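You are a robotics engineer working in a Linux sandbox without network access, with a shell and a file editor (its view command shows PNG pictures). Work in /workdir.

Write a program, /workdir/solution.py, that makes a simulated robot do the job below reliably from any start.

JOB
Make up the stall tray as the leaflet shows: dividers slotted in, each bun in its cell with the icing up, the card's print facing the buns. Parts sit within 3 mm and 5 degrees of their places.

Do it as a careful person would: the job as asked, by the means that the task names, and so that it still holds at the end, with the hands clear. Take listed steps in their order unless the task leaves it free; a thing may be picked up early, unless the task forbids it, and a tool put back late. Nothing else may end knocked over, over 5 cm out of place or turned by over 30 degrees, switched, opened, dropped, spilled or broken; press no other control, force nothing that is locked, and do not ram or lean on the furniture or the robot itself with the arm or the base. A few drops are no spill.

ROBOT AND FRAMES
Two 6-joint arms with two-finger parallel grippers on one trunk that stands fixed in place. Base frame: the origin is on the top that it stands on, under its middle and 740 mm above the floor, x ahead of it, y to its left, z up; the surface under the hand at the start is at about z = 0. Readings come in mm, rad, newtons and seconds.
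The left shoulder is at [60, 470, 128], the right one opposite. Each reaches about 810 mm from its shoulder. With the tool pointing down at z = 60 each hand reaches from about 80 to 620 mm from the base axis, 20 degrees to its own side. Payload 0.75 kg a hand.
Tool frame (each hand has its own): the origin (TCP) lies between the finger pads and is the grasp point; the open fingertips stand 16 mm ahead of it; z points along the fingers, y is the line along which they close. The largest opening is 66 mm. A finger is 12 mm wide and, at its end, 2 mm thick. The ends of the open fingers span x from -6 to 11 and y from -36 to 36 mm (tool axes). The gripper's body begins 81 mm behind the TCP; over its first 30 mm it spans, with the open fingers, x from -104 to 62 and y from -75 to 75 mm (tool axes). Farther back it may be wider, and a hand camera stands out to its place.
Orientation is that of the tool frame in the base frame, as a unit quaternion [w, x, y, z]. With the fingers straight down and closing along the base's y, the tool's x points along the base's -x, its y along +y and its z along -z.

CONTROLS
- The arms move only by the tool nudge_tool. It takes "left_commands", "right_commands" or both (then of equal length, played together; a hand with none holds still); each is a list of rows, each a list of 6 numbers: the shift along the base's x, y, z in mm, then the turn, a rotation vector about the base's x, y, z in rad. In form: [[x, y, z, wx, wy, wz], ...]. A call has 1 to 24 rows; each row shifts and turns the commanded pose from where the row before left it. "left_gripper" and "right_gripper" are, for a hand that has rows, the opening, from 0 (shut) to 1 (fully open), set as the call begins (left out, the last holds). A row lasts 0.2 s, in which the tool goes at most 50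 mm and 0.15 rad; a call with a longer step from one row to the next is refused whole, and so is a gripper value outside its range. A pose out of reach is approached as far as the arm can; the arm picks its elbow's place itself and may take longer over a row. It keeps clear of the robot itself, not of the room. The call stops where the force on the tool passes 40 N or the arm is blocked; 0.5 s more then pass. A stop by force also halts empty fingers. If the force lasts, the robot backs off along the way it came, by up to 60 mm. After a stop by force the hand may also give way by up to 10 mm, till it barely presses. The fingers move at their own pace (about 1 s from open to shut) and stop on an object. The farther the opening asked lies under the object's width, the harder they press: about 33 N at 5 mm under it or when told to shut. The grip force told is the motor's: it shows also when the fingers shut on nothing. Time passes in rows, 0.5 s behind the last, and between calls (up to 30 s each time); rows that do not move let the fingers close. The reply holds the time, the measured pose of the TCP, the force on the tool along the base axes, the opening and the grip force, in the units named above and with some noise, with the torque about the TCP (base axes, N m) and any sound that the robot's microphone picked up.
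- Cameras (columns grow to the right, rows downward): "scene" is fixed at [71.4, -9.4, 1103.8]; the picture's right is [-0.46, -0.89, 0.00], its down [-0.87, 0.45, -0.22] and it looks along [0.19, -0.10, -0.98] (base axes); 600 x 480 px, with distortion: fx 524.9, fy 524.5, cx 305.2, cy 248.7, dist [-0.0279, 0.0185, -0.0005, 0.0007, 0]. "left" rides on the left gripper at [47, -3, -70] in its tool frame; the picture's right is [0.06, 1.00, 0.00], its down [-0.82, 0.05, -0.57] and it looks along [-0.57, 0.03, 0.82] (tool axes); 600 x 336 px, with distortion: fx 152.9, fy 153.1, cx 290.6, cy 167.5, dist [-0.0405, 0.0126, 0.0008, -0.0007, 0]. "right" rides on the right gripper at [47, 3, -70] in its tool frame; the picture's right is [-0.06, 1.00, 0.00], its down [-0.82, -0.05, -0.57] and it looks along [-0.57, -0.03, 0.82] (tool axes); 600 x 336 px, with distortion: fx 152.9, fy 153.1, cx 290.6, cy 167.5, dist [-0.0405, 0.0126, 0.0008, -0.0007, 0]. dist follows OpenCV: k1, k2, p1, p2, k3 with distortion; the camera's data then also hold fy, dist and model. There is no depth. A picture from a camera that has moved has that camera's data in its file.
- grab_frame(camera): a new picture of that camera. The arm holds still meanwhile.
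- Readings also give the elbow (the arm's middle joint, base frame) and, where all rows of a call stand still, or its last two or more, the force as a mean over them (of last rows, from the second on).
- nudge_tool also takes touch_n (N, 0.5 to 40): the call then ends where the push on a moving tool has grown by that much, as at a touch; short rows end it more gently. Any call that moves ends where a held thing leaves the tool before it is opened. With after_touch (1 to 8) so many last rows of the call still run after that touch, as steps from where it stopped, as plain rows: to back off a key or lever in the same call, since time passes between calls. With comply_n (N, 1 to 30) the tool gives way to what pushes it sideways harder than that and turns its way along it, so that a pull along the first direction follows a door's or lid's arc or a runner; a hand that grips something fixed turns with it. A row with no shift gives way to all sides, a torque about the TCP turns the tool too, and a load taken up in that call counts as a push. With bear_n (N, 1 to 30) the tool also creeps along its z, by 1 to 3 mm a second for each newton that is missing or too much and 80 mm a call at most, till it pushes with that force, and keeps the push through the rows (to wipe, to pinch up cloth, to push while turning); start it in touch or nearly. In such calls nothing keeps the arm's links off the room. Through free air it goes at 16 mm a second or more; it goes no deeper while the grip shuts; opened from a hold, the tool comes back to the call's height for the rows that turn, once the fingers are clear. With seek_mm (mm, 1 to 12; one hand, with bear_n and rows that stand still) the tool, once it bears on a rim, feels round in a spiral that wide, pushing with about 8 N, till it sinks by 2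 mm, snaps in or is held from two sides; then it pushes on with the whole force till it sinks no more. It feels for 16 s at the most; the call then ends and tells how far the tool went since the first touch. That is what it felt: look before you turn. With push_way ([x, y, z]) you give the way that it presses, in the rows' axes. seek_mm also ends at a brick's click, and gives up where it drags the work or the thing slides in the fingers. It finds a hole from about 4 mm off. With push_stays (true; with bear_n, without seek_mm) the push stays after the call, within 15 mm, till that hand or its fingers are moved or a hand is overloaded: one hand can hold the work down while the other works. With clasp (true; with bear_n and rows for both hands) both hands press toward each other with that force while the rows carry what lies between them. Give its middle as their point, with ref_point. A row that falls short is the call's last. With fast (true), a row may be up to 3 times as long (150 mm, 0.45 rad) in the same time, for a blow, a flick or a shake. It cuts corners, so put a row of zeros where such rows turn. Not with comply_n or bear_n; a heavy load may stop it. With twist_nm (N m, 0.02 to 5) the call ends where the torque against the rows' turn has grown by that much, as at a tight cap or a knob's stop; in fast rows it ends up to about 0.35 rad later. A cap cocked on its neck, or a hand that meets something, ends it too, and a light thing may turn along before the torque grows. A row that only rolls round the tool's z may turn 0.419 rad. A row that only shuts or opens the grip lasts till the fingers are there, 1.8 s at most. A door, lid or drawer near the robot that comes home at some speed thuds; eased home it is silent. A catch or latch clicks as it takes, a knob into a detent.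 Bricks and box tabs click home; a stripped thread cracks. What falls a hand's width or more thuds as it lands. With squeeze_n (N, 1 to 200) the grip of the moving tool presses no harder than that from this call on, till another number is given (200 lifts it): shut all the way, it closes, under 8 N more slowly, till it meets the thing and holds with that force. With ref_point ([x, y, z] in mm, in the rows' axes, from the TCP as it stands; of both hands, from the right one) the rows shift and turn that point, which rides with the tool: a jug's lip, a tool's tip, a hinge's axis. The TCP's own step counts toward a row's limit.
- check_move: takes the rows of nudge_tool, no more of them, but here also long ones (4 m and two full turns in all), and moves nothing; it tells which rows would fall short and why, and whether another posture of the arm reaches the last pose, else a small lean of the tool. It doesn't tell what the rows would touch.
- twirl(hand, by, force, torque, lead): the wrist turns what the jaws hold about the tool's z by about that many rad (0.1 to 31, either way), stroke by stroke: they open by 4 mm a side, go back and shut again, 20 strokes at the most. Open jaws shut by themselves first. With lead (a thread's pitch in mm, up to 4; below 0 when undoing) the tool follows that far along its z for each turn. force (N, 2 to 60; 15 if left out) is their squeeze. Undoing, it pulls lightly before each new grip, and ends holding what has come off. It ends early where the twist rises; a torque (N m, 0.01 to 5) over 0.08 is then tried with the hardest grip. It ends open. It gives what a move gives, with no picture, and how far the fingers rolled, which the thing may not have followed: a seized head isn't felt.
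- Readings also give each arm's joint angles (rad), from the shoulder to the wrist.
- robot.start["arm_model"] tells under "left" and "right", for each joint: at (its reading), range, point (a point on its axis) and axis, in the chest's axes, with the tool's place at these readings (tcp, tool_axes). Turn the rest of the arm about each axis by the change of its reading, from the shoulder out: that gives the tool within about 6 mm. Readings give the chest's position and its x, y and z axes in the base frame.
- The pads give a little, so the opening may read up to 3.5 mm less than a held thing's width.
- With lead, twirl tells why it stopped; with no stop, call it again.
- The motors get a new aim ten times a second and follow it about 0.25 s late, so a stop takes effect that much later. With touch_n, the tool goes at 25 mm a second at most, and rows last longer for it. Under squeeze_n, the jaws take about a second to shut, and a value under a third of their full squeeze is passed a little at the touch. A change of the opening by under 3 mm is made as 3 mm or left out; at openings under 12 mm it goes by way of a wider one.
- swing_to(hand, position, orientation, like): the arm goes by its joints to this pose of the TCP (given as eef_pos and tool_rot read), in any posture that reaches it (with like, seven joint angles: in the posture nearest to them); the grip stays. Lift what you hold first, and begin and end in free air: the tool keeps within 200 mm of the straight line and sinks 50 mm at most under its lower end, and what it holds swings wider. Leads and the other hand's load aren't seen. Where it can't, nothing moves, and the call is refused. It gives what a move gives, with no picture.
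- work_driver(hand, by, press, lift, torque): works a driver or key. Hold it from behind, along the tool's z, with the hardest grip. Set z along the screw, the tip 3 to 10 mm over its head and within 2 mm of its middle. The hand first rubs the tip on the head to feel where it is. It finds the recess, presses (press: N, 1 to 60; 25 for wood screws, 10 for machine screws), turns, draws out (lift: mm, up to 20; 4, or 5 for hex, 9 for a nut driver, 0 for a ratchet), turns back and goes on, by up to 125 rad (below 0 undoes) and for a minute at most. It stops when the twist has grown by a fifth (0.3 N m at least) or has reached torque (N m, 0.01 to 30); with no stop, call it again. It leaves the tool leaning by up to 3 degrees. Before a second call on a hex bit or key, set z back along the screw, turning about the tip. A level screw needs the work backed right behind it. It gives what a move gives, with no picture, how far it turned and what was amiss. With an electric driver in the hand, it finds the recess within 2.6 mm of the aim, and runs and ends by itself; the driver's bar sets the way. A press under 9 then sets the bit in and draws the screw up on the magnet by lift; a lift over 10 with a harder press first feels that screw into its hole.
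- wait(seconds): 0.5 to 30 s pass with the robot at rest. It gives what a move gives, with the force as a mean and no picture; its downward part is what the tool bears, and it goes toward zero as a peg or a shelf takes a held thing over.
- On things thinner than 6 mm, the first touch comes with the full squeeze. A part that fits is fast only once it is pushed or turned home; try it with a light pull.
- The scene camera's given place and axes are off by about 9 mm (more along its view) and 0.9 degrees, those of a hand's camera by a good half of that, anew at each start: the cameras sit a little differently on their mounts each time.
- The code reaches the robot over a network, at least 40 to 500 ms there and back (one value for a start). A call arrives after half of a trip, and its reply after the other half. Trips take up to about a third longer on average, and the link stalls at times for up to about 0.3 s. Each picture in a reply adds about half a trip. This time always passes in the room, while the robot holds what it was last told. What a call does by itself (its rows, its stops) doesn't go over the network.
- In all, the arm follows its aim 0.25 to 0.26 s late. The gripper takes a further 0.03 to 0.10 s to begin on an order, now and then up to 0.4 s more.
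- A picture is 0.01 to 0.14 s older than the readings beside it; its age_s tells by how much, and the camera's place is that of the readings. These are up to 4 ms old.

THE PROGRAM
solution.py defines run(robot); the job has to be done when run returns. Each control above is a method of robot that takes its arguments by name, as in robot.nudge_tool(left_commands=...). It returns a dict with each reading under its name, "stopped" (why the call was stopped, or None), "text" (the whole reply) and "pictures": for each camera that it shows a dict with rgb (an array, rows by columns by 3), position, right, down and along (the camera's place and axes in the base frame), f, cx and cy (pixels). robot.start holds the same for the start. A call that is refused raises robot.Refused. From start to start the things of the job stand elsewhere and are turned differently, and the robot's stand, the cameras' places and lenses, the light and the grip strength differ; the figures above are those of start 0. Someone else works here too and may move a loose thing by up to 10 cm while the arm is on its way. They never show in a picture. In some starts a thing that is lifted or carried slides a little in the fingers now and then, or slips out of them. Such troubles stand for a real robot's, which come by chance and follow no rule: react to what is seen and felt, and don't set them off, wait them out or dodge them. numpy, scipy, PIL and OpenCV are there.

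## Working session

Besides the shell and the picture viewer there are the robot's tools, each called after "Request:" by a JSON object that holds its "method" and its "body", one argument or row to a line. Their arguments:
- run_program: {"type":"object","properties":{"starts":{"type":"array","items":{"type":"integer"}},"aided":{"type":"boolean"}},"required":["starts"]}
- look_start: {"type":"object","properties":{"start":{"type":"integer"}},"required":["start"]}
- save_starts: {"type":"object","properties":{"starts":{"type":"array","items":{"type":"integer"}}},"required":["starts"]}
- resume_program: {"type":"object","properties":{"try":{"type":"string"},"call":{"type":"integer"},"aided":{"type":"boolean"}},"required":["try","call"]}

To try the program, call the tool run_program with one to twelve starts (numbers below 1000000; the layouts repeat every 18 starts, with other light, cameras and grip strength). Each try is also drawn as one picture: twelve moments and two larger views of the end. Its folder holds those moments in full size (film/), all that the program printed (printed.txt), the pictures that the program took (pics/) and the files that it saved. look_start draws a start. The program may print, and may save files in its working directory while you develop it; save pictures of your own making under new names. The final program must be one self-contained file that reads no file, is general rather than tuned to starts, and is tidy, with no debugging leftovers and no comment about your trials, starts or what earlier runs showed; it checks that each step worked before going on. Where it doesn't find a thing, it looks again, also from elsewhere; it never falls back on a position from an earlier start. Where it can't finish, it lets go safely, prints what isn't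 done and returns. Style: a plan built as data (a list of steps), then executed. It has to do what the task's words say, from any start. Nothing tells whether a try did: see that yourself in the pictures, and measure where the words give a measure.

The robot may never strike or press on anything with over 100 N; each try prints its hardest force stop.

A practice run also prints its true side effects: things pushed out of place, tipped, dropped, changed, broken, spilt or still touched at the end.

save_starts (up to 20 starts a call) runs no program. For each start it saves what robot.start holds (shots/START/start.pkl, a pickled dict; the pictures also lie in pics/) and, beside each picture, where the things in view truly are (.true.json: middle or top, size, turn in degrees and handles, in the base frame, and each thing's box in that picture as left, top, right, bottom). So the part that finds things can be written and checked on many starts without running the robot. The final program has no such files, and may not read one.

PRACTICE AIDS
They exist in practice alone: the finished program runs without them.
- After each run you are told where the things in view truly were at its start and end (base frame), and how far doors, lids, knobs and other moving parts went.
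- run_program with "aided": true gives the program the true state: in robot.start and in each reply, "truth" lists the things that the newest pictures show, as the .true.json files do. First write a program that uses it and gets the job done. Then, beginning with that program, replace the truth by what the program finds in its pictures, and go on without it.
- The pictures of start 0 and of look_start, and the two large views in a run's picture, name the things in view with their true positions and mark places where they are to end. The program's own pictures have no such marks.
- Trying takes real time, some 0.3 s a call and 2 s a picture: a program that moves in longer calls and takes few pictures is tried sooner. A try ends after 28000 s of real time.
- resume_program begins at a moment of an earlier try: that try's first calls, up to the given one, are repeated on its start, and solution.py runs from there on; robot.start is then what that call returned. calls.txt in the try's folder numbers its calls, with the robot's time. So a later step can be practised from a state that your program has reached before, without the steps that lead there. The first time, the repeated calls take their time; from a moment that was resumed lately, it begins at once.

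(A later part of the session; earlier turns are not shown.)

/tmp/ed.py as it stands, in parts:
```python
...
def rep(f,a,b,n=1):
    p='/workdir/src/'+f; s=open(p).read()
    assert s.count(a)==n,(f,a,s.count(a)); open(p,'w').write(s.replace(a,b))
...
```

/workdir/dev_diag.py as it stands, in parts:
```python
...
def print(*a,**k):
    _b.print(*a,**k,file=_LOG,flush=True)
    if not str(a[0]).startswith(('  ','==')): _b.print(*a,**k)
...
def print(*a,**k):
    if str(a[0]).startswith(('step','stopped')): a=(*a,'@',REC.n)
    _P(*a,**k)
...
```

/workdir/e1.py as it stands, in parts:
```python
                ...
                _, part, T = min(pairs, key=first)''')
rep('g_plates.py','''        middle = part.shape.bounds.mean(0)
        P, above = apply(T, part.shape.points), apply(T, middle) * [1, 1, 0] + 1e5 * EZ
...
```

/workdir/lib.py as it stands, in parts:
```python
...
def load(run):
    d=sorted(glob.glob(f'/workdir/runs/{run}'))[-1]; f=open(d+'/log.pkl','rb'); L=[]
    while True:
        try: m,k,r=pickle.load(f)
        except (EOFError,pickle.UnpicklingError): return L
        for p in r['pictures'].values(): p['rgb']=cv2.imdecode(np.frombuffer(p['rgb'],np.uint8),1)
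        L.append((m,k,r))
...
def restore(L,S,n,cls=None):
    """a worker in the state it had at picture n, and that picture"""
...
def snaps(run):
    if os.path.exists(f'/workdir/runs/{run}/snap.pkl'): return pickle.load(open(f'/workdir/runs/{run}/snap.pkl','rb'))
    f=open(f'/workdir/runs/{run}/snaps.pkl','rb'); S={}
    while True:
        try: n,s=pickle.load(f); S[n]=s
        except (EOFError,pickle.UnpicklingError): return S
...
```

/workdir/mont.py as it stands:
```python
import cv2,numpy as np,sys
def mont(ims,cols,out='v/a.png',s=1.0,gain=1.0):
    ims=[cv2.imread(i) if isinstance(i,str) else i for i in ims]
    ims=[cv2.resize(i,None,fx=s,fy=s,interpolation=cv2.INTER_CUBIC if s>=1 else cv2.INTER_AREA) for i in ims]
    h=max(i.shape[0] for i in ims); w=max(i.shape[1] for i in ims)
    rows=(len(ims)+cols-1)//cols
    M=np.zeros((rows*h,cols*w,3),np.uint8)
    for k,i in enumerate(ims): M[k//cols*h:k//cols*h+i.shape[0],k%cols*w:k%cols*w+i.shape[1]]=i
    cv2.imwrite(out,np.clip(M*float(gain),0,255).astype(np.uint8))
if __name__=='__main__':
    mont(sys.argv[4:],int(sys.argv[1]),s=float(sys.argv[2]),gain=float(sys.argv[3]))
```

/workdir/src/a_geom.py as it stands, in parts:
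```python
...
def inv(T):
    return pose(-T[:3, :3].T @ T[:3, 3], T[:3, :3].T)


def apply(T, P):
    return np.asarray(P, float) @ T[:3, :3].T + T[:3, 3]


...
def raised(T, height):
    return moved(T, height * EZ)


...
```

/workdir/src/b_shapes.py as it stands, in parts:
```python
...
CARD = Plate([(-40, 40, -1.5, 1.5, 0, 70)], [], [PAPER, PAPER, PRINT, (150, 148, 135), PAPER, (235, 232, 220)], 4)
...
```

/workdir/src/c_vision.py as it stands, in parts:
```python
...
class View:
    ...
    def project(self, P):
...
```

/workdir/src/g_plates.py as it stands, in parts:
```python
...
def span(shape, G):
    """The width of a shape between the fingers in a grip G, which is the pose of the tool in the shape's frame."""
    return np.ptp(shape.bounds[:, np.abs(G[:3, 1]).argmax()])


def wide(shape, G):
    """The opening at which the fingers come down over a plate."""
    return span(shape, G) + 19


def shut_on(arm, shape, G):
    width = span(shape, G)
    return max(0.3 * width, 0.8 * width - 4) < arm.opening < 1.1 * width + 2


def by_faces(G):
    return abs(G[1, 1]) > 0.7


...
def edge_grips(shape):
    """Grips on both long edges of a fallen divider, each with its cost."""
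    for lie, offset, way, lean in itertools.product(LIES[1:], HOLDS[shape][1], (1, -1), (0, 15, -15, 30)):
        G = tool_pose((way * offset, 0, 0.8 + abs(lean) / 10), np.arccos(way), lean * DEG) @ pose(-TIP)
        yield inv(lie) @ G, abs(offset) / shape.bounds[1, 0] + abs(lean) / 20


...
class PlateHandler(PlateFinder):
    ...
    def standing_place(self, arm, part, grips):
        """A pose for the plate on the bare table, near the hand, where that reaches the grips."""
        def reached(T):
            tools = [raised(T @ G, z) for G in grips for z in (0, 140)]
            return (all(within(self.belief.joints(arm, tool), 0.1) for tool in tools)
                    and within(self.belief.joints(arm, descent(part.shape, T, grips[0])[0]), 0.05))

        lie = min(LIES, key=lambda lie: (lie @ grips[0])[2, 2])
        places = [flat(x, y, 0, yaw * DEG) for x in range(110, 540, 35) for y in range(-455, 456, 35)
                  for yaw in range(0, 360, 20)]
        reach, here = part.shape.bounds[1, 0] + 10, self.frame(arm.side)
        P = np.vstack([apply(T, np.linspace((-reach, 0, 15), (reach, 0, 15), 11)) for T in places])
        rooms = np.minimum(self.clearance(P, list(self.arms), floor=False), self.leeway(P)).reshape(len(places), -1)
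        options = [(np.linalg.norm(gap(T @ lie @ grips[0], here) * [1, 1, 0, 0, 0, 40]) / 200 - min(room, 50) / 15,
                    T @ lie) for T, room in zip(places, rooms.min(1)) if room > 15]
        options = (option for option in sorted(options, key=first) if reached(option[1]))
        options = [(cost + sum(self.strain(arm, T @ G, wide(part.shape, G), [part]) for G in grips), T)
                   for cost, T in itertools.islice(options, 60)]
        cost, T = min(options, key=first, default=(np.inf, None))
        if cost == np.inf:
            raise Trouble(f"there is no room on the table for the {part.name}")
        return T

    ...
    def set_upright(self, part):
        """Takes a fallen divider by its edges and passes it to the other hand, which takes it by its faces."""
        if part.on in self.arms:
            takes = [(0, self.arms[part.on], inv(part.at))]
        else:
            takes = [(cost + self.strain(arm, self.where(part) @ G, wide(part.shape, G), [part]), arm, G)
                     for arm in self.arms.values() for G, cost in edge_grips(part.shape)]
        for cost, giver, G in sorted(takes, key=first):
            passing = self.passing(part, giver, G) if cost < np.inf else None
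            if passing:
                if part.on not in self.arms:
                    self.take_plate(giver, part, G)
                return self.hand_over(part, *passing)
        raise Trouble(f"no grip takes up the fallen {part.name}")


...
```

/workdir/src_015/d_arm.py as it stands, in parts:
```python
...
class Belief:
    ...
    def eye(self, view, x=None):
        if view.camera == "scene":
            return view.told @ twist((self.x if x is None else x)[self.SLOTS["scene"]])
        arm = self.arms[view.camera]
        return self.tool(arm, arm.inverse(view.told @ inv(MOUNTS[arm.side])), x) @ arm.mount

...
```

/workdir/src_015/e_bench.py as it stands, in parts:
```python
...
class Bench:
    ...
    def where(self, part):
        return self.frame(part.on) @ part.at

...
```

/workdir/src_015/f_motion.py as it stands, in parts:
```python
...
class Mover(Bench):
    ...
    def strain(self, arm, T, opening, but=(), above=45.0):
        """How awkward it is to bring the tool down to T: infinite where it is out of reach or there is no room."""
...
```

```bash
cd /workdir && for s in 20 21; do grep -A24 "^DROP .*, 90)" runs/017_start$s/diag.txt | grep -v "lost\|seen\|slide" | cut -c1-160; done; grep -B8 -A12 "held thing left" runs/017_start19/diag.txt | cut -c1-220;  grep -B6 -A3 "slipped" runs/01[67]_start*/diag.txt | cut -c1-200
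```

```text
DROP 24 long divider from [376. 170. 167.] tray [-152.   61.  167.] stand [ -17. -118.  167.] -> ([391.0, 167.0, 31.0], 40.0, 90) open 0.0
step 1: let go on purpose @ 24
     31 traced [385.4  164.93  27.76] yaw 42 pitch 2 tilt 68 [0.98] [([391.0, 167.0, 31.0], 40.0, 90)]
     36 traced [387.41 168.19  29.91] yaw 40 pitch -0 tilt 84 [0.98 0.99 0.92] [([391.0, 167.0, 31.0], 40.0, 90)]
  == 36 stock long divider table [380.88 177.14  31.05]
     38 spot long divider table 0.84 [ 0.43 -0.8   0.02  0.19  0.1  -0.27]
     40 spot long divider table 0.81 [-0.46  0.72 -0.57  0.64 -0.03  0.12]
     43 took left open 20.8 slip [-0.38  2.8  -0.   -0.    0.    0.05]
     49 spot long divider left 0.67 [ 0.97 -4.9  -1.62  0.58 -1.15  4.35]
     51 spot long divider left 0.66 [-1.12  1.24  0.1  -0.07  0.   -0.28]
     53 spot long divider left 0.70 [ 0.    0.24  0.34 -0.14 -0.01  0.01]
     57 plan right +-40/+0 None right +-40/+0
     64 stood [ 1.    2.28  0.    0.06  0.01 -0.08] tip z 13.791963723396943
     67 regrip right at [ 180.9  -137.34] open 4.2 slip [-0.88 -0.   -0.3  -0.    0.02 -0.  ]
--
DROP 181 short divider from [315. 263.  78.] tray [-249.   -5.   78.] stand [-72. -21.  78.] -> ([324.0, 248.0, 16.0], 6.0, 90) open 0.0
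step 3: let go on purpose @ 181
     189 traced [319.21 248.4   14.68] yaw 8 pitch 4 tilt 104 [0.98] [([324.0, 248.0, 16.0], 6.0, 90)]
     193 traced [319.67 249.28  16.05] yaw 7 pitch 1 tilt 86 [0.99 1.   1.  ] [([324.0, 248.0, 16.0], 6.0, 90)]
  == 193 stock short divider table [319.27 260.55  14.58]
     195 spot short divider table 0.84 [ 0.51 -0.05  0.13  0.05 -0.01  0.21]
     197 spot short divider table 0.84 [-0.16  0.24 -0.16  0.11 -0.04 -0.06]
     200 took left open 20.8 slip [ 0.68  1.74 -0.   -0.    0.   -0.08]
     206 spot short divider left 0.56 [-0.01  0.68 -1.66  0.51 -0.21  0.05]
     208 spot short divider left 0.56 [-0.07  1.32 -0.   -0.05  0.    0.16]
     210 spot short divider left 0.61 [ 0.08  0.58 -0.   -0.25  0.    0.04]
     214 plan right +-30/+10 None right +-30/+10
     220 stood [-0.64 -0.67  0.    0.1   0.24  0.2 ] tip z 14.370670616230697
     224 regrip right at [ 142.81 -210.59] open 4.2 slip [ 0.38 -0.   -1.62 -0.    0.06 -0.  ]
DROP 70 short divider from [408. 138. 118.] tray [-74.   1. 118.] stand [  21. -222.  118.] -> ([408.0, 124.0, 31.0], 3.0, 90) open 0.0
step 2: let go on purpose @ 70
     77 traced [401.93 126.02  29.73] yaw -174 pitch -3 tilt 73 [0.82] [([408.0, 124.0, 31.0], 3.0, 90)]
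     82 traced [403.31 127.    30.75] yaw -177 pitch -1 tilt 95 [0.82 0.66 0.87] [([408.0, 124.0, 31.0], 3.0, 90)]
  == 82 stock short divider table [403.13 137.9   30.28]
     84 spot short divider table 0.86 [ 0.76  0.81  0.17 -0.13 -0.06  0.14]
     86 spot short divider table 0.84 [ 0.27  0.13 -0.25 -0.    0.02  0.07]
     89 took left open 20.7 slip [ 0.02 -1.63  0.    0.   -0.   -0.11]
     95 spot short divider left 0.76 [-1.1  -1.78 -0.29  0.96  0.1  -0.34]
     97 spot short divider left 0.67 [ 0.58  0.23  0.03  0.02 -0.    0.2 ]
     99 spot short divider left 0.56 [ 0.26  0.52 -0.16 -0.34 -0.    0.19]
     103 plan right --30/+0 ++60/-30 left +-30/+10
     110 stood [ 0.31  0.49  0.    0.   -0.09 -0.16] tip z 12.762970966883948
     113 regrip right at [ 180.03 -172.88] open 4.1 slip [-0.36 -0.   -0.78 -0.   -0.1   0.  ]
     121 spot short divider right 0.80 [-2.3  -2.19  0.79 -1.84  0.2  -0.43]
     123 spot short divider right 0.78 [ 0.41  0.8  -0.05  0.62  0.    0.2 ]
     125 spot short divider right 0.76 [ 0.3   0.36 -0.07  0.77  0.   -0.09]
     136 stood [ 0.79 -1.03  0.   -0.29 -0.07 -0.12] tip z 15.187817681754439
     141 regrip left at [181.74 173.12] open 4.1 slip [-1.21 -0.   -1.13 -0.    0.22 -0.  ]
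  lost after survey [] leaflets 1 card yaw 0.0
== step 1 long divider stand t 33.5 call 11
     11 plan left ++40/+0 None left ++40/+0
     13 spot long divider stand 0.81 [-0.49  0.23 -0.05  0.49  0.   -0.06]
     15 spot long divider stand 0.78 [-0.05 -0.    0.09 -0.06 -0.01  0.01]
     18 took left open 4.3 slip [ 0.06 -0.    0.11 -0.    0.1  -0.  ]
  !! call 19 stopped in row 7 (left hand): the held thing left the tool; the commanded pose is now the measured one ["left joints allow a turn about the tool's z of: [3.316, -2.618]", 'stopped in row 7 (left hand): the h
step 1: the left arm was stopped: stopped in row 7 (left hand): the held thing left the tool; the commanded pose is now the measured one @ 20
     27 spot long divider lost 0.71 [-0.87  0.21 -0.01  0.06  0.   -0.02]
  == 27 stock long divider stand [296.93 315.95   6.03]
     27 plan left ++40/+0 None left ++40/+0
     29 spot long divider stand 0.79 [ 2.93  0.18  0.    0.47 -0.   -0.03]
     31 spot long divider stand 0.76 [ 0.1   0.33  0.    0.73 -0.01 -0.09]
     34 took left open 4.3 slip [-1.22 -0.   -0.68 -0.    0.03 -0.  ]
DROP 40 long divider from [362. 106. 172.] tray [ -7. -64. 172.] stand [  99. -135.  172.] -> ([366.0, 100.0, 28.0], -3.0, 5) open 0.0
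step 1: let go on purpose @ 40
     47 spot long divider lost 0.27 [-5.98 11.54  1.75 -1.07  0.1   0.11]
     47 traced [361.57  94.43   9.6 ] yaw 175 pitch -2 tilt 85 [0.59] [([366.0, 100.0, 28.0], -3.0, 5)]
     53 traced [364.11 103.22  31.48] yaw 177 pitch -4 tilt 176 [0.7  0.82 0.78] [([366.0, 100.0, 28.0], -3.0, 5)]
     53 spot long divider lost 0.67 [-0.32 -1.67 -2.86  0.39  0.35  0.01]
runs/016_start19/diag.txt-     13 spot long divider stand 0.80 [-0.62  0.17  0.05  0.4  -0.02 -0.02]
runs/016_start19/diag.txt-     15 spot long divider stand 0.65 [ 0.1   0.04 -0.    0.04 -0.    0.01]
runs/016_start19/diag.txt-     18 took left open 4.3 slip [-0.74 -0.    0.11 -0.    0.08 -0.  ]
runs/016_start19/diag.txt-     21 slide [ 0.3  0.  -0.1]
runs/016_start19/diag.txt-     21 seen [  1.75   2.1  146.66] tilt 0.7 true-seen [-0.6 -0.1  0.3] tilt 0 [ 0.3 -0.1 -0.1]
runs/016_start19/diag.txt-     23 slide [ 0.25 -0.73 -5.83]
runs/016_start19/diag.txt:step 1: the long divider has slipped in the fingers @ 23
runs/016_start19/diag.txt-DROP 29 long divider from [354.  41.  97.] tray [ 0. -1. 97.] stand [ 102. -198.   97.] -> ([348.0, 19.0, 20.0], -4.0, 90) open 0.0
runs/016_start19/diag.txt-step 1: let go on purpose @ 29
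runs/016_start19/diag.txt-     35 spot long divider lost 0.28 [-1.3   6.61  2.18 -0.3   0.03  0.39]
--
runs/017_start18/diag.txt-== step 2 short divider stand t 207.1 call 79
runs/017_start18/diag.txt-     79 plan left +-30/+10 None left +-30/+10
runs/017_start18/diag.txt-     82 spot short divider stand 0.83 [-2.06 -0.04 -0.02  0.   -0.   -0.07]
runs/017_start18/diag.txt-     84 spot short divider stand 0.81 [-1.41 -0.05  0.03  0.   -0.03 -0.02]
runs/017_start18/diag.txt-     87 took left open 4.3 slip [-0.2   0.    0.26  0.   -0.14  0.  ]
runs/017_start18/diag.txt-     90 slide [3.9  0.67 4.59]
runs/017_start18/diag.txt:step 2: the short divider has slipped in the fingers @ 90
runs/017_start18/diag.txt-  == 94 stock short divider left [343.96 469.9  145.07]
runs/017_start18/diag.txt-     94 plan left +-30/+10 None left +-30/+10
runs/017_start18/diag.txt-     99 stood [ 1.85 -0.95  0.   -0.09 -0.04 -0.19] tip z 13.228605816389049
--
runs/017_start20/diag.txt-     119 spot short divider table 0.85 [-1.8  -1.24 -1.09  0.3   0.04  0.08]
runs/017_start20/diag.txt-     121 spot short divider table 0.86 [-0.42  0.06 -0.31  0.27 -0.08 -0.05]
runs/017_start20/diag.txt-     124 took left open 4.2 slip [ 0.61 -0.   -0.56 -0.   -0.17 -0.  ]
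runs/017_start20/diag.txt-     129 stood [ 1.19  0.4   0.    0.18 -0.25  0.29] tip z 14.62800167999037
runs/017_start20/diag.txt-     132 regrip left at [146.73 141.09] open 4.2 slip [-0.12 -0.    0.19 -0.   -0.11 -0.  ]
runs/017_start20/diag.txt-     135 slide [-0.35 -6.   45.37]
runs/017_start20/diag.txt:step 2: the short divider has slipped in the fingers @ 135
runs/017_start20/diag.txt-  == 140 stock short divider left [346.27 470.8  124.06]
runs/017_start20/diag.txt-     140 plan left +-30/+10 None left +-30/+10
runs/017_start20/diag.txt-     145 stood [ 1.84 -0.25  0.   -0.14 -0.34 -0.05] tip z 16.635920921943494
```

```bash
cd /workdir && cat > e2.py <<'EOF'
from ed import *
rep('g_plates.py','< arm.opening < 1.1 * width + 2','< arm.opening < width + 2.5')
rep('g_plates.py','    return span(shape, G) + 19','    return span(shape, G) + (19 if by_faces(G) else 14)')
rep('g_plates.py','''        options = [(cost + sum(self.strain(arm, T @ G, wide(part.shape, G), [part]) for G in grips), T)''',
'''        options = [(cost + sum(self.strain(arm, raised(T @ G, 4), wide(part.shape, G), [part]) for G in grips), T)''')
rep('g_plates.py','''            takes = [(cost + self.strain(arm, self.where(part) @ G, wide(part.shape, G), [part]), arm, G)
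                     for arm in self.arms.values() for G, cost in edge_grips(part.shape)]
''','''            takes = [(cost + max(self.strain(arm, self.where(part) @ G, opening, [part])
                                 for opening in np.linspace(span(part.shape, G), wide(part.shape, G), 3)), arm, G)
                     for arm in self.arms.values() for G, cost in edge_grips(part.shape)]
''')
EOF
python3 e2.py && sed -i 's/^DROPS=.*/DROPS=[0]*5+[1]*8; DROP_P=.3; DROP_SEED=1/' dev_drop.py && ./build.sh dev dev_diag.py dev_drop.py && rm -rf src_017 && cp -r src src_017
```

```text
2241 solution.py
```

Request:
{"method": "run_program", "body": {
  "starts": [24,26,27,28],
  "aided": true
}}

```text
start 24: the program ran to its end; ended at 1709 s after 711 calls; force stops 0; side effects: none; picture: runs/018_start24/film.png
truly, at the start (base frame, mm): wooden stall tray middle [294.0, -130.0, 14.0], turned -167.0 degrees; long divider middle [391.0, 212.0, 17.0], turned 7.0 degrees; short divider middle [326.0, 164.0, 17.0], turned 7.0 degrees; short divider middle [331.0, 124.0, 17.0], turned 7.0 degrees; short divider middle [336.0, 85.0, 17.0], turned 7.0 degrees; stall card middle [490.0, 143.0, 41.0], turned 7.0 degrees; strawberry bun middle [446.0, -555.0, 19.0], turned 100.0 degrees; vanilla bun middle [325.0, -469.0, 19.0], turned 129.0 degrees; pandan bun middle [251.0, -340.0, 19.0], turned -150.0 degrees; chocolate bun middle [218.0, -456.0, 19.0], turned 129.0 degrees; pandan bun middle [160.0, -627.0, 19.0], turned 44.0 degrees; chocolate bun middle [274.0, -647.0, 19.0], turned -142.0 degrees; strawberry bun middle [449.0, -361.0, 19.0], turned -145.0 degrees; vanilla bun middle [635.0, -445.0, 19.0], turned -138.0 degrees; divider stand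 middle [398.0, 152.0, 12.0], turned -83.0 degrees; leaflet middle [641.0, -178.0, 133.0], turned -92.0 degrees
truly, at the end (base frame, mm): wooden stall tray middle [304.0, -109.0, 14.0], turned -166.0 degrees; long divider middle [303.0, -101.0, 17.0], turned 14.0 degrees; short divider middle [232.0, -119.0, 17.0], turned 104.0 degrees; short divider middle [302.0, -102.0, 17.0], turned 104.0 degrees; short divider middle [373.0, -83.0, 17.0], turned -76.0 degrees; stall card middle [350.0, -326.0, 35.0], turned -120.0 degrees; strawberry bun middle [259.0, -75.0, 25.0], turned 164.0 degrees; vanilla bun middle [345.0, -128.0, 25.0], turned -166.0 degrees; pandan bun middle [276.0, -146.0, 25.0], turned -115.0 degrees; chocolate bun middle [207.0, -162.0, 25.0], turned -167.0 degrees; pandan bun middle [398.0, -39.0, 25.0], turned 74.0 degrees; chocolate bun middle [329.0, -57.0, 25.0], turned -43.0 degrees; strawberry bun middle [416.0, -109.0, 25.0], turned -106.0 degrees; vanilla bun middle [189.0, -92.0, 25.0], turned 26.0 degrees; thumb nut middle [235.0, 455.0, 11.0], turned -90.0 degrees; rod guide middle [300.0, 440.0, 8.0], turned -90.0 degrees
step 5: the card has slipped in the fingers @ 196
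step 5: the card has slipped in the fingers @ 215
step 5: the card has slipped in the fingers @ 230
step 5: the card has slipped in the fingers @ 245
step 5: the card does not go into its slots @ 278
step 5: the card has slipped in the fingers @ 293
step 5: the card has slipped in the fingers @ 312
GAVE UP step 5 did not work
JUDGE False lo0.8 sh0.2 sh0.8 sh0.4 ca145.8/1 st252.1 va339.9 pa194.1 ch292.3 pa329.6 ch409.9 st345.4 va400.8
DROP 359 strawberry bun from [ 410. -113.   37.] tray [-109.   36.   37.] stand [ -19. -263.   37.] -> ([410.0, -113.0, 25.0], -104.0, 0) open 49.9
step 6: let go on purpose @ 359
DROP 399 vanilla bun from [ 321. -468.   62.] tray [ 63. 359.  62.] stand [-150. -605.   62.] -> ([324.0, -463.0, 19.0], 135.0, 0) open 0.0
step 7: let go on purpose @ 399
DROP 458 pandan bun from [ 272. -150.   83.] tray [36. 40. 83.] stand [-161. -284.   83.] -> ([271.0, -149.0, 25.0], -116.0, 0) open 0.0
step 8: let go on purpose @ 458
DROP 495 chocolate bun from [ 218. -455.   63.] tray [162. 322.  63.] stand [-251. -580.   63.] -> ([220.0, -455.0, 19.0], 132.0, 0) open 0.0
step 9: let go on purpose @ 495
DROP 550 pandan bun from [ 160. -626.   62.] tray [267. 474.  62.] stand [-332. -743.   62.] -> ([159.0, -626.0, 19.0], 44.0, 0) open 0.5
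step 10: let go on purpose @ 550
DROP 594 chocolate bun from [329. -57.  51.] tray [-36. -36.  51.] stand [ -95. -200.   51.] -> ([322.0, -56.0, 24.0], -40.0, 0) open 0.0
step 11: let go on purpose @ 594
DROP 637 strawberry bun from [ 462. -391.   86.] tray [-83. 320.  86.] stand [  -3. -547.   86.] -> ([459.0, -378.0, 19.0], 121.0, 0) open 0.0
step 12: let go on purpose @ 637
DROP 678 vanilla bun from [189. -91.  37.] tray [108. -38.  37.] stand [-238. -215.   37.] -> ([189.0, -92.0, 25.0], 27.0, 0) open 49.9
step 13: let go on purpose @ 678
JUDGE False lo1.0 sh1.4 sh0.8/1 sh0.4/1 ca146.5/1 st1.1 va0.9 pa1.1 ch1.1 pa1.2 ch0.9 st0.6 va0.6
not done: card (step 5)
calls 711 robot time 1708.1 real 2007 cpu 196

start 26: the program ran to its end; ended at 1120 s after 454 calls; force stops 0; side effects: none; picture: runs/018_start26/film.png
truly, at the start (base frame, mm): wooden stall tray middle [378.0, -19.0, 14.0], turned -93.0 degrees; long divider middle [269.0, 303.0, 17.0], turned 3.0 degrees; short divider middle [201.0, 259.0, 17.0], turned 3.0 degrees; short divider middle [203.0, 219.0, 17.0], turned 3.0 degrees; short divider middle [205.0, 179.0, 17.0], turned 3.0 degrees; stall card middle [363.0, 228.0, 41.0], turned 3.0 degrees; strawberry bun middle [369.0, -514.0, 19.0], turned 150.0 degrees; vanilla bun middle [131.0, -248.0, 19.0], turned -10.0 degrees; pandan bun middle [195.0, -160.0, 19.0], turned -8.0 degrees; chocolate bun middle [173.0, -31.0, 19.0], turned 170.0 degrees; pandan bun middle [519.0, -312.0, 19.0], turned 80.0 degrees; chocolate bun middle [268.0, -300.0, 19.0], turned 156.0 degrees; strawberry bun middle [245.0, -405.0, 19.0], turned 131.0 degrees; vanilla bun middle [372.0, -253.0, 19.0], turned -27.0 degrees; divider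 stand middle [272.0, 243.0, 12.0], turned -87.0 degrees; leaflet middle [589.0, -30.0, 133.0], turned -90.0 degrees
truly, at the end (base frame, mm): wooden stall tray middle [362.0, -9.0, 14.0], turned -93.0 degrees; long divider middle [353.0, -8.0, 17.0], turned 87.0 degrees; short divider middle [349.0, -80.0, 17.0], turned -3.0 degrees; short divider middle [353.0, -9.0, 17.0], turned 177.0 degrees; short divider middle [358.0, 63.0, 17.0], turned 177.0 degrees; stall card middle [437.0, -13.0, 41.0], turned -93.0 degrees; strawberry bun middle [314.0, -42.0, 25.0], turned -169.0 degrees; vanilla bun middle [311.0, -113.0, 25.0], turned -32.0 degrees; pandan bun middle [388.0, -46.0, 25.0], turned -37.0 degrees; chocolate bun middle [319.0, 29.0, 25.0], turned -156.0 degrees; pandan bun middle [325.0, 102.0, 25.0], turned 112.0 degrees; chocolate bun middle [381.0, -117.0, 25.0], turned 150.0 degrees; strawberry bun middle [395.0, 98.0, 25.0], turned 10.0 degrees; vanilla bun middle [392.0, 26.0, 25.0], turned 152.0 degrees; piston middle [325.0, 525.0, 44.0], turned -90.0 degrees; rod guide middle [250.0, 520.0, 8.0], turned -90.0 degrees
DROP 179 strawberry bun from [396. 101.  64.] tray [-108.   34.   64.] stand [ 115. -150.   64.] -> ([393.0, 98.0, 25.0], 10.0, 0) open 0.0
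step 6: let go on purpose @ 179
DROP 265 chocolate bun from [ 273. -296.   63.] tray [295. -70.  63.] stand [ -33. -539.   63.] -> ([269.0, -302.0, 19.0], 152.0, 0) open 0.7
step 9: let go on purpose @ 265
DROP 300 pandan bun from [ 437. -137.  246.] tray [128.  86. 246.] stand [ 141. -391.  246.] -> ([430.0, -136.0, 47.0], 96.0, 0) open 0.0
step 10: let go on purpose @ 300
DROP 340 chocolate bun from [178. -29.  58.] tray [  33. -178.   58.] stand [-111. -267.   58.] -> ([178.0, -20.0, 19.0], 172.0, 0) open 0.0
step 11: let go on purpose @ 340
DROP 375 strawberry bun from [ 376. -513.   63.] tray [506.  46.  63.] stand [  58. -763.   63.] -> ([374.0, -514.0, 19.0], 146.0, 0) open 0.0
step 12: let go on purpose @ 375
DROP 415 vanilla bun from [ 314. -111.   82.] tray [107. -37.  82.] stand [  21. -357.   82.] -> ([311.0, -113.0, 25.0], -32.0, 0) open 0.0
step 13: let go on purpose @ 415
step 13: no grip takes the vanilla bun to its cell @ 422
step 13: no grip takes the vanilla bun to its cell @ 427
step 13: no grip takes the vanilla bun to its cell @ 430
step 13: no grip takes the vanilla bun to its cell @ 433
step 13: no grip takes the vanilla bun to its cell @ 436
step 13: no grip takes the vanilla bun to its cell @ 439
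GAVE UP step 13 did not work
JUDGE False lo1.2 sh0.4 sh1.1/1 sh1.3 ca0.4 st0.9 va0.5 pa0.4 ch3.6 pa1.5 ch1.0 st2.3 va2.1
JUDGE False lo1.2 sh0.4 sh1.1/1 sh1.3 ca0.4 st0.9 va0.5 pa0.4 ch3.6 pa1.5 ch1.0 st2.3 va2.1
not done: vanilla bun (step 13)
calls 454 robot time 1119.7 real 1394 cpu 221

start 27: the program crashed; ended at 1690 s after 674 calls; force stops 0; side effects: none; picture: runs/018_start27/film.png
truly, at the start (base frame, mm): wooden stall tray middle [367.0, -43.0, 14.0], turned -82.0 degrees; long divider middle [417.0, 325.0, 17.0], turned -15.0 degrees; short divider middle [339.0, 305.0, 17.0], turned -15.0 degrees; short divider middle [328.0, 266.0, 17.0], turned -15.0 degrees; short divider middle [318.0, 228.0, 17.0], turned -15.0 degrees; stall card middle [483.0, 224.0, 41.0], turned -15.0 degrees; strawberry bun middle [282.0, -486.0, 19.0], turned -164.0 degrees; vanilla bun middle [402.0, -267.0, 19.0], turned -51.0 degrees; pandan bun middle [76.0, -161.0, 19.0], turned 51.0 degrees; chocolate bun middle [133.0, -43.0, 19.0], turned 53.0 degrees; pandan bun middle [526.0, -377.0, 19.0], turned -117.0 degrees; chocolate bun middle [181.0, -218.0, 19.0], turned 141.0 degrees; strawberry bun middle [386.0, -422.0, 19.0], turned -69.0 degrees; vanilla bun middle [281.0, -269.0, 19.0], turned 87.0 degrees; leaflet middle [595.0, -88.0, 133.0], turned -91.0 degrees; divider stand middle [401.0, 267.0, 12.0], turned -105.0 degrees
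truly, at the end (base frame, mm): wooden stall tray middle [363.0, -35.0, 14.0], turned -81.0 degrees; long divider middle [355.0, -36.0, 17.0], turned 99.0 degrees; short divider middle [367.0, -107.0, 17.0], turned 9.0 degrees; short divider middle [355.0, -36.0, 17.0], turned 9.0 degrees; short divider middle [344.0, 36.0, 17.0], turned 9.0 degrees; stall card middle [439.0, -23.0, 41.0], turned -81.0 degrees; strawberry bun middle [326.0, -77.0, 25.0], turned -107.0 degrees; vanilla bun middle [379.0, 10.0, 32.0], turned -32.0 degrees; pandan bun middle [397.0, -68.0, 25.0], turned 6.0 degrees; chocolate bun middle [315.0, -5.0, 25.0], turned 9.0 degrees; pandan bun middle [409.0, -27.0, 50.0], turned -95.0 degrees; chocolate bun middle [409.0, -137.0, 25.0], turned 128.0 degrees; strawberry bun middle [375.0, 76.0, 25.0], turned -172.0 degrees; vanilla bun middle [337.0, -148.0, 25.0], turned 95.0 degrees; leaflet middle [595.0, -88.0, 133.0], turned -91.0 degrees; piston middle [325.0, 475.0, 44.0], turned -90.0 degrees
 84.] stand [  54. -257.   84.] -> ([382.0, 9.0, 25.0], -34.0, 0) open 0.0
step 7: let go on purpose @ 272
DROP 378 pandan bun from [417. -35. 135.] tray [ 10.  59. 135.] stand [  93. -290.  135.] -> ([407.0, -28.0, 50.0], -102.0, 28) open 0.0
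step 10: let go on purpose @ 378
step 10: no grip takes the pandan bun to its cell @ 385
step 10: no grip takes the pandan bun to its cell @ 390
step 10: no grip takes the pandan bun to its cell @ 393
step 10: no grip takes the pandan bun to its cell @ 396
step 10: no grip takes the pandan bun to its cell @ 399
step 10: no grip takes the pandan bun to its cell @ 402
GAVE UP step 10 did not work
JUDGE False lo0.8 sh0.2 sh0.8/2 sh0.9 ca1.6/3 st1.1 va6.5 pa2.0 ch1.6 pa141.9/28 ch162.4 st160.1 va132.7
DROP 418 chocolate bun from [314.  -4.  78.] tray [-37. -38.  78.] stand [ -14. -287.   78.] -> ([311.0, -5.0, 25.0], 99.0, 0) open 0.0
step 11: let go on purpose @ 418
step 11: the chocolate bun is not where it was @ 428
DROP 465 strawberry bun from [ 279. -485.   60.] tray [ 432. -147.   60.] stand [  80. -759.   60.] -> ([279.0, -487.0, 19.0], -166.0, 0) open 0.0
step 12: let go on purpose @ 465
DROP 504 vanilla bun from [ 283. -268.   64.] tray [ 218. -110.   64.] stand [  26. -550.   64.] -> ([288.0, -267.0, 19.0], 79.0, 0) open 0.0
step 13: let go on purpose @ 504
DROP 546 vanilla bun from [381.  11.  64.] tray [-42.  31.  64.] stand [  47. -255.   64.] -> ([379.0, 10.0, 32.0], -32.0, 25) open 0.0
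step 7: let go on purpose @ 546
step 7: the vanilla bun is not found @ 589
step 7: the vanilla bun is not found @ 630
step 7: no grip takes the vanilla bun to its cell @ 658
step 7: no grip takes the vanilla bun to its cell @ 663
step 7: no grip takes the vanilla bun to its cell @ 666
step 7: no grip takes the vanilla bun to its cell @ 669
GAVE UP step 7 did not work
JUDGE False lo0.3 sh1.1 sh0.3 sh0.7 ca1.4/3 st1.2 va10.5/25 pa2.0 ch1.5 pa142.7/28 ch1.7 st0.9 va0.8
calls 674 robot time 1689.6 real 2051 cpu 389
Traceback (most recent call last):
  File "solution.py", line 2240, in run
    try: _run(REC)
         ~~~~^^^^^
  File "solution.py", line 2098, in run
    worker.review()
    ~~~~~~~~~~~~~^^
  File "solution.py", line 2077, in review
    self.done.remove(number)
    ~~~~~~~~~~~~~~~~^^^^^^^^
KeyError: 9

start 28: the program crashed; ended at 1517 s after 572 calls; force stops 0; side effects: none; picture: runs/018_start28/film.png
truly, at the start (base frame, mm): wooden stall tray middle [394.0, -138.0, 14.0], turned -83.0 degrees; long divider middle [492.0, 219.0, 17.0], turned -13.0 degrees; short divider middle [415.0, 196.0, 17.0], turned -13.0 degrees; short divider middle [406.0, 157.0, 17.0], turned -13.0 degrees; short divider middle [397.0, 118.0, 17.0], turned -13.0 degrees; stall card middle [562.0, 121.0, 41.0], turned -13.0 degrees; strawberry bun middle [561.0, -567.0, 19.0], turned 62.0 degrees; vanilla bun middle [328.0, -429.0, 19.0], turned 125.0 degrees; pandan bun middle [235.0, -351.0, 19.0], turned 83.0 degrees; chocolate bun middle [224.0, -468.0, 19.0], turned 8.0 degrees; pandan bun middle [451.0, -463.0, 19.0], turned 125.0 degrees; chocolate bun middle [155.0, -606.0, 19.0], turned -173.0 degrees; strawberry bun middle [414.0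, -368.0, 19.0], turned 83.0 degrees; vanilla bun middle [169.0, -156.0, 19.0], turned -102.0 degrees; piston middle [375.0, 440.0, 44.0], turned -90.0 degrees; nozzle middle [450.0, 440.0, 34.0], turned -90.0 degrees
truly, at the end (base frame, mm): wooden stall tray middle [407.0, -132.0, 14.0], turned -83.0 degrees; long divider middle [399.0, -133.0, 17.0], turned -83.0 degrees; short divider middle [408.0, -205.0, 17.0], turned 7.0 degrees; short divider middle [399.0, -133.0, 17.0], turned 7.0 degrees; short divider middle [390.0, -62.0, 17.0], turned 7.0 degrees; stall card middle [482.0, -123.0, 41.0], turned -83.0 degrees; strawberry bun middle [561.0, -567.0, 19.0], turned 62.0 degrees; vanilla bun middle [376.0, -245.0, 25.0], turned 170.0 degrees; pandan bun middle [439.0, -165.0, 25.0], turned 86.0 degrees; chocolate bun middle [448.0, -236.0, 25.0], turned 53.0 degrees; pandan bun middle [350.0, -31.0, 25.0], turned -160.0 degrees; chocolate bun middle [357.0, -90.0, 34.0], turned 7.0 degrees; strawberry bun middle [422.0, -22.0, 25.0], turned 113.0 degrees; vanilla bun middle [431.0, -94.0, 25.0], turned -26.0 degrees; thumb nut middle [235.0, 455.0, 11.0], turned -90.0 degrees; thumb nut middle [235.0, 515.0, 11.0], turned -90.0 degrees
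step 3: the short divider does not sit in its slots @ 127
DROP 287 strawberry bun from [ 417. -367.   62.] tray [236. -11.  62.] stand [  61. -531.   62.] -> ([420.0, -376.0, 19.0], 84.0, 0) open 0.0
step 6: let go on purpose @ 287
DROP 358 chocolate bun from [ 224. -466.   64.] tray [ 311. -215.   64.] stand [-104. -671.   64.] -> ([222.0, -469.0, 19.0], 8.0, 0) open 0.0
step 9: let go on purpose @ 358
DROP 439 pandan bun from [ 452. -460.   63.] tray [332.  12.  63.] stand [ 117. -613.   63.] -> ([450.0, -463.0, 19.0], 125.0, 0) open 0.0
step 10: let go on purpose @ 439
DROP 477 chocolate bun from [ 368. -115.   85.] tray [-20. -30.  85.] stand [ -45. -297.   85.] -> ([357.0, -90.0, 33.0], 7.0, 88) open 0.0
step 11: let go on purpose @ 477
step 11: the chocolate bun is not where it was @ 494
step 11: the chocolate bun is not where it was @ 504
step 11: no grip takes the chocolate bun to its cell @ 514
step 11: no grip takes the chocolate bun to its cell @ 519
step 11: no grip takes the chocolate bun to its cell @ 522
step 11: no grip takes the chocolate bun to its cell @ 525
GAVE UP step 11 did not work
JUDGE False lo0.1 sh0.6 sh1.0/1 sh0.6 ca0.2 st0.7 va1.3 pa0.7 ch0.2 pa0.8 ch14.2/88 st160.5 va160.1
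step 12: no grip takes the strawberry bun to its cell @ 528
step 12: no grip takes the strawberry bun to its cell @ 531
step 12: no grip takes the strawberry bun to its cell @ 534
step 12: no grip takes the strawberry bun to its cell @ 537
step 12: no grip takes the strawberry bun to its cell @ 540
step 12: no grip takes the strawberry bun to its cell @ 543
step 12: no grip takes the strawberry bun to its cell @ 546
GAVE UP step 12 did not work
JUDGE False lo0.1 sh0.6 sh1.0/1 sh0.6 ca0.2 st0.7 va1.3 pa0.7 ch0.2 pa0.8 ch14.2/88 st160.5 va160.1
calls 572 robot time 1516.7 real 1783 cpu 273
Traceback (most recent call last):
  File "solution.py", line 2240, in run
    try: _run(REC)
         ~~~~^^^^^
  File "solution.py", line 2098, in run
    worker.review()
    ~~~~~~~~~~~~~^^
  File "solution.py", line 2077, in review
    self.done.remove(number)
    ~~~~~~~~~~~~~~~~^^^^^^^^
KeyError: 10
```

```bash
cd /workdir && sed -n '/== step 5/,/GAVE UP/p' runs/018_start24/diag.txt | cut -c1-170
```

```text
== step 5 card stand t 380.9 call 148
     148 plan left --29/-20 -+29/+40 right -+14/+0
     150 spot card stand 0.86 [-0.13 -0.16  0.01 -0.08 -0.    0.12]
     152 spot card stand 0.86 [ 0.08 -0.04  0.02  0.    0.   -0.  ]
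     155 took left open 1.8 slip [-0.   -0.    0.74 -0.   -0.06 -0.  ]
     160 slide [0. 0. 0.]
     162 spot card left 0.68 [-0.56 -0.41  0.6   0.04 -0.14 -0.25]
     164 spot card left 0.63 [ 0.05  0.06  0.02 -0.27  0.    0.09]
     166 spot card left 0.63 [ 0.18  0.43  0.06  0.09 -0.01  0.1 ]
     176 stood [ 1.94  1.32  0.    0.39 -0.25 -0.1 ] tip z 63.40710548249709
     180 regrip right at [182.17  38.09] open 1.8 slip [ 0.28 -0.   -1.81 -0.   -0.21  0.  ]
     184 slide [ 3.85 -1.33 -0.1 ]
     184 seen [  2.08  83.48 115.61] tilt 0.5 true-seen [ 3.4  0.4 -0.6] tilt 0 [ 3.9 -1.4 -0.1]
     186 slide [-3.75 -2.13  0.  ]
     186 seen [-3.07 81.68 94.34] tilt 10.1 true-seen [11.3  0.5 -1.3] tilt 10 [-3.8 -2.1 -0. ]
     188 slide [-4.7 -2.4  0.1]
     188 seen [ 1.12 83.06 74.4 ] tilt 10.2 true-seen [12.4 -0.1 -1.4] tilt 10 [-4.8 -2.4  0.1]
     194 settle [-1.4 -0.9 -0.8]
     195 stage 0 [-0.6  0.5  1.  25.2 38.8] -> [-5.8 -2.2 -2.2 21.6 37.8]
     196 slide [-3.7  -9.13 -0.08]
step 5: the card has slipped in the fingers @ 196
  == 200 stock card right [ 335.95 -471.4   163.61]
     200 plan right -+14/+0 None right -+14/+0
     205 stood [ 0.13  1.13  0.    0.01 -0.21 -0.2 ] tip z 64.39669505123746
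     208 regrip right at [ 355.47 -312.69] open 1.8 slip [-0.32 -0.   -0.77 -0.   -0.05 -0.  ]
     211 slide [ 3.75 -1.13  0.  ]
     211 seen [  3.33  84.43 112.34] tilt 0.5 true-seen [6.6 0.5 1.7] tilt 1 [ 3.8 -1.1  0. ]
     213 slide [-5.25 -2.33  0.1 ]
     213 seen [-6.9  82.45 92.53] tilt 10.5 true-seen [16.3  0.5  0.5] tilt 10 [-5.3 -2.3  0.1]
     215 slide [-5.05 -8.93  0.  ]
step 5: the card has slipped in the fingers @ 215
  == 219 stock card right [ 336.45 -469.32   84.26]
     219 plan right -+14/+0 None right -+14/+0
     224 stood [ 0.47  0.1   0.    0.26 -0.   -0.01] tip z 63.765593402351016
     227 regrip right at [ 354.64 -313.97] open 1.8 slip [ 0.64  0.   -0.39  0.   -0.06  0.  ]
     230 slide [-0.8  -8.6   5.55]
step 5: the card has slipped in the fingers @ 230
  == 234 stock card right [ 330.5  -470.11   88.15]
     234 plan right -+14/+0 None right -+14/+0
     239 stood [ 0.09  0.91  0.    0.09  0.08 -0.1 ] tip z 61.74919218658836
     242 regrip right at [ 388.5  -244.05] open 1.8 slip [-0.08 -0.   -0.56 -0.    0.05  0.  ]
     245 slide [-1.65 -9.87  5.44]
step 5: the card has slipped in the fingers @ 245
  == 249 stock card right [ 331.79 -469.09   85.39]
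     249 plan right -+14/+0 None right -+14/+0
     254 stood [ 0.15  0.24  0.    0.24 -0.11 -0.12] tip z 62.86110334872332
     257 regrip right at [ 354.12 -314.55] open 1.8 slip [ 0.07  0.    0.79  0.   -0.12 -0.  ]
     260 slide [-8.6   1.93  0.48]
     260 seen [ -9.72  81.05 119.27] tilt 0.6 true-seen [17.   1.4 -1.3] tilt 0 [-9.1  2.1  0.5]
     262 slide [-4.7 -1.   0.3]
     262 seen [ 4.85 83.02 90.85] tilt 9.5 true-seen [13.8 -0.3 -0.9] tilt 9 [-5.  -0.9  0.3]
     264 slide [-9.1   1.    0.68]
     264 seen [-0.28 84.24 77.58] tilt 10.2 true-seen [18.2 -0.3 -4.6] tilt 9 [-9.7  1.2  0.7]
     265 settle [0.4 0.5 1.2]
     266 stage 0 [-2.7 -0.4 -0.2 27.3 41.3] -> [-7.8 -0.3 -0.4 24.1 41.2]
     267 slide [-8.7   0.93 -1.08]
     267 seen [ 0.   82.38 71.35] tilt 10.9 true-seen [17.9  1.5 -3.4] tilt 7 [-7.7  0.7 -1.1]
     273 settle [-0.5  0.3  0.2]
     274 stage 0 [-1.8 -0.4 -0.4 26.3 40. ] -> [-4.4 -2.7 -2.8 22.4 38.7]
     275 slide [-8.25  1.73 -2.74]
     275 seen [ 3.1  82.01 71.41] tilt 10.0 true-seen [17.5  0.2 -4.4] tilt 5 [-5.6  1.1 -2.7]
     276 settle [ 0.7 -0.5 -0.2]
     277 stage 0 [-2.7  0.7  1.  25.9 39.8] -> [-3.  -2.8 -2.9 23.6 40.2]
     278 slide [-4.35 -1.13  0.2 ]
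     278 seen [ 5.74 81.15 69.19] tilt 15.1 true-seen [15.8  0.8 -2.2] tilt 6 [-4.5 -1.1  0.2]
step 5: the card does not go into its slots @ 278
  == 282 stock card right [ 337.08 -467.56   87.42]
     282 plan right -+14/+0 None right -+14/+0
     287 stood [ 1.   -0.92  0.    0.29 -0.27 -0.16] tip z 61.19703204640482
     290 regrip right at [ 357.47 -315.12] open 1.8 slip [ 0.28 -0.    0.05 -0.   -0.23 -0.  ]
     293 slide [ -2.4  -16.47   6.53]
step 5: the card has slipped in the fingers @ 293
  == 297 stock card right [ 330.58 -472.26   87.19]
     297 plan right -+14/+0 None right -+14/+0
     302 stood [ 0.39  0.44  0.   -0.3   0.19 -0.17] tip z 62.546761487218596
     305 regrip right at [ 353.89 -385.15] open 1.8 slip [ 0.3   0.   -1.65  0.   -0.16  0.  ]
     308 slide [-3.9   0.07  0.2 ]
     308 seen [ -4.14  83.2  115.24] tilt 0.5 true-seen [22.   0.7 -0.2] tilt 0 [-4.1  0.1  0.2]
     310 slide [-4.6 -0.4  0.1]
     310 seen [ 1.1  81.45 92.85] tilt 10.0 true-seen [22.6  1.  -2.9] tilt 10 [-4.7 -0.4  0.1]
     312 slide [ -3.55 -14.67  -1.56]
step 5: the card has slipped in the fingers @ 312
GAVE UP step 5 did not work
```

```bash
cd /workdir && cat > t73.py <<'EOF'
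from lib import *
run='018_start24'; L=load(run); S=snaps(run); ims=[]
for n in (160,162,164,166,184,186,188,211,213):
    b,v=restore(L,S,n); p=b.parts[1]; T=inv(b.belief.eye(v))@b.where(p)
    t=[t for t in S[n]['truth'] if t['name']=='stall card']
    print(n,v.camera,p.on,apply(b.where(p),(0,0,35)),t and (t[0]['centre'],t[0]['yaw'],t[0]['tilt']))
    im=cv2.resize(np.clip(v.image[...,::-1]*1.1,0,255).astype(np.uint8),None,fx=1,fy=1)
    for q in v.project(apply(T,CARD.points[::4])): cv2.circle(im,(int(q[0]),int(q[1])),0,(0,0,255))
    ims.append(im)
mont(ims,3)
EOF
python3 t73.py
```

```text
160 left left [321.34   0.    94.15] ([321.0, 3.0, 94.0], -120.0, 0)
162 right left [321.19   0.17  94.14] ([321.0, 3.0, 95.0], -120.0, 0)
164 right left [320.37   0.55  94.74] ([321.0, 3.0, 95.0], -120.0, 0)
166 right left [320.54   0.39  94.76] ([321.0, 3.0, 95.0], -120.0, 0)
184 right right [ 315.41 -188.24  116.39] ([311.0, -187.0, 115.0], -166.0, 0)
186 right right [ 309.48 -188.13   93.5 ] ([308.0, -186.0, 93.0], -166.0, 10)
188 right right [ 312.25 -188.78   74.34] ([303.0, -188.0, 73.0], -166.0, 10)
211 right right [ 315.12 -188.7   113.23] ([307.0, -189.0, 114.0], -166.0, 1)
213 right right [ 312.17 -187.42   92.93] ([307.0, -187.0, 93.0], -166.0, 10)
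```

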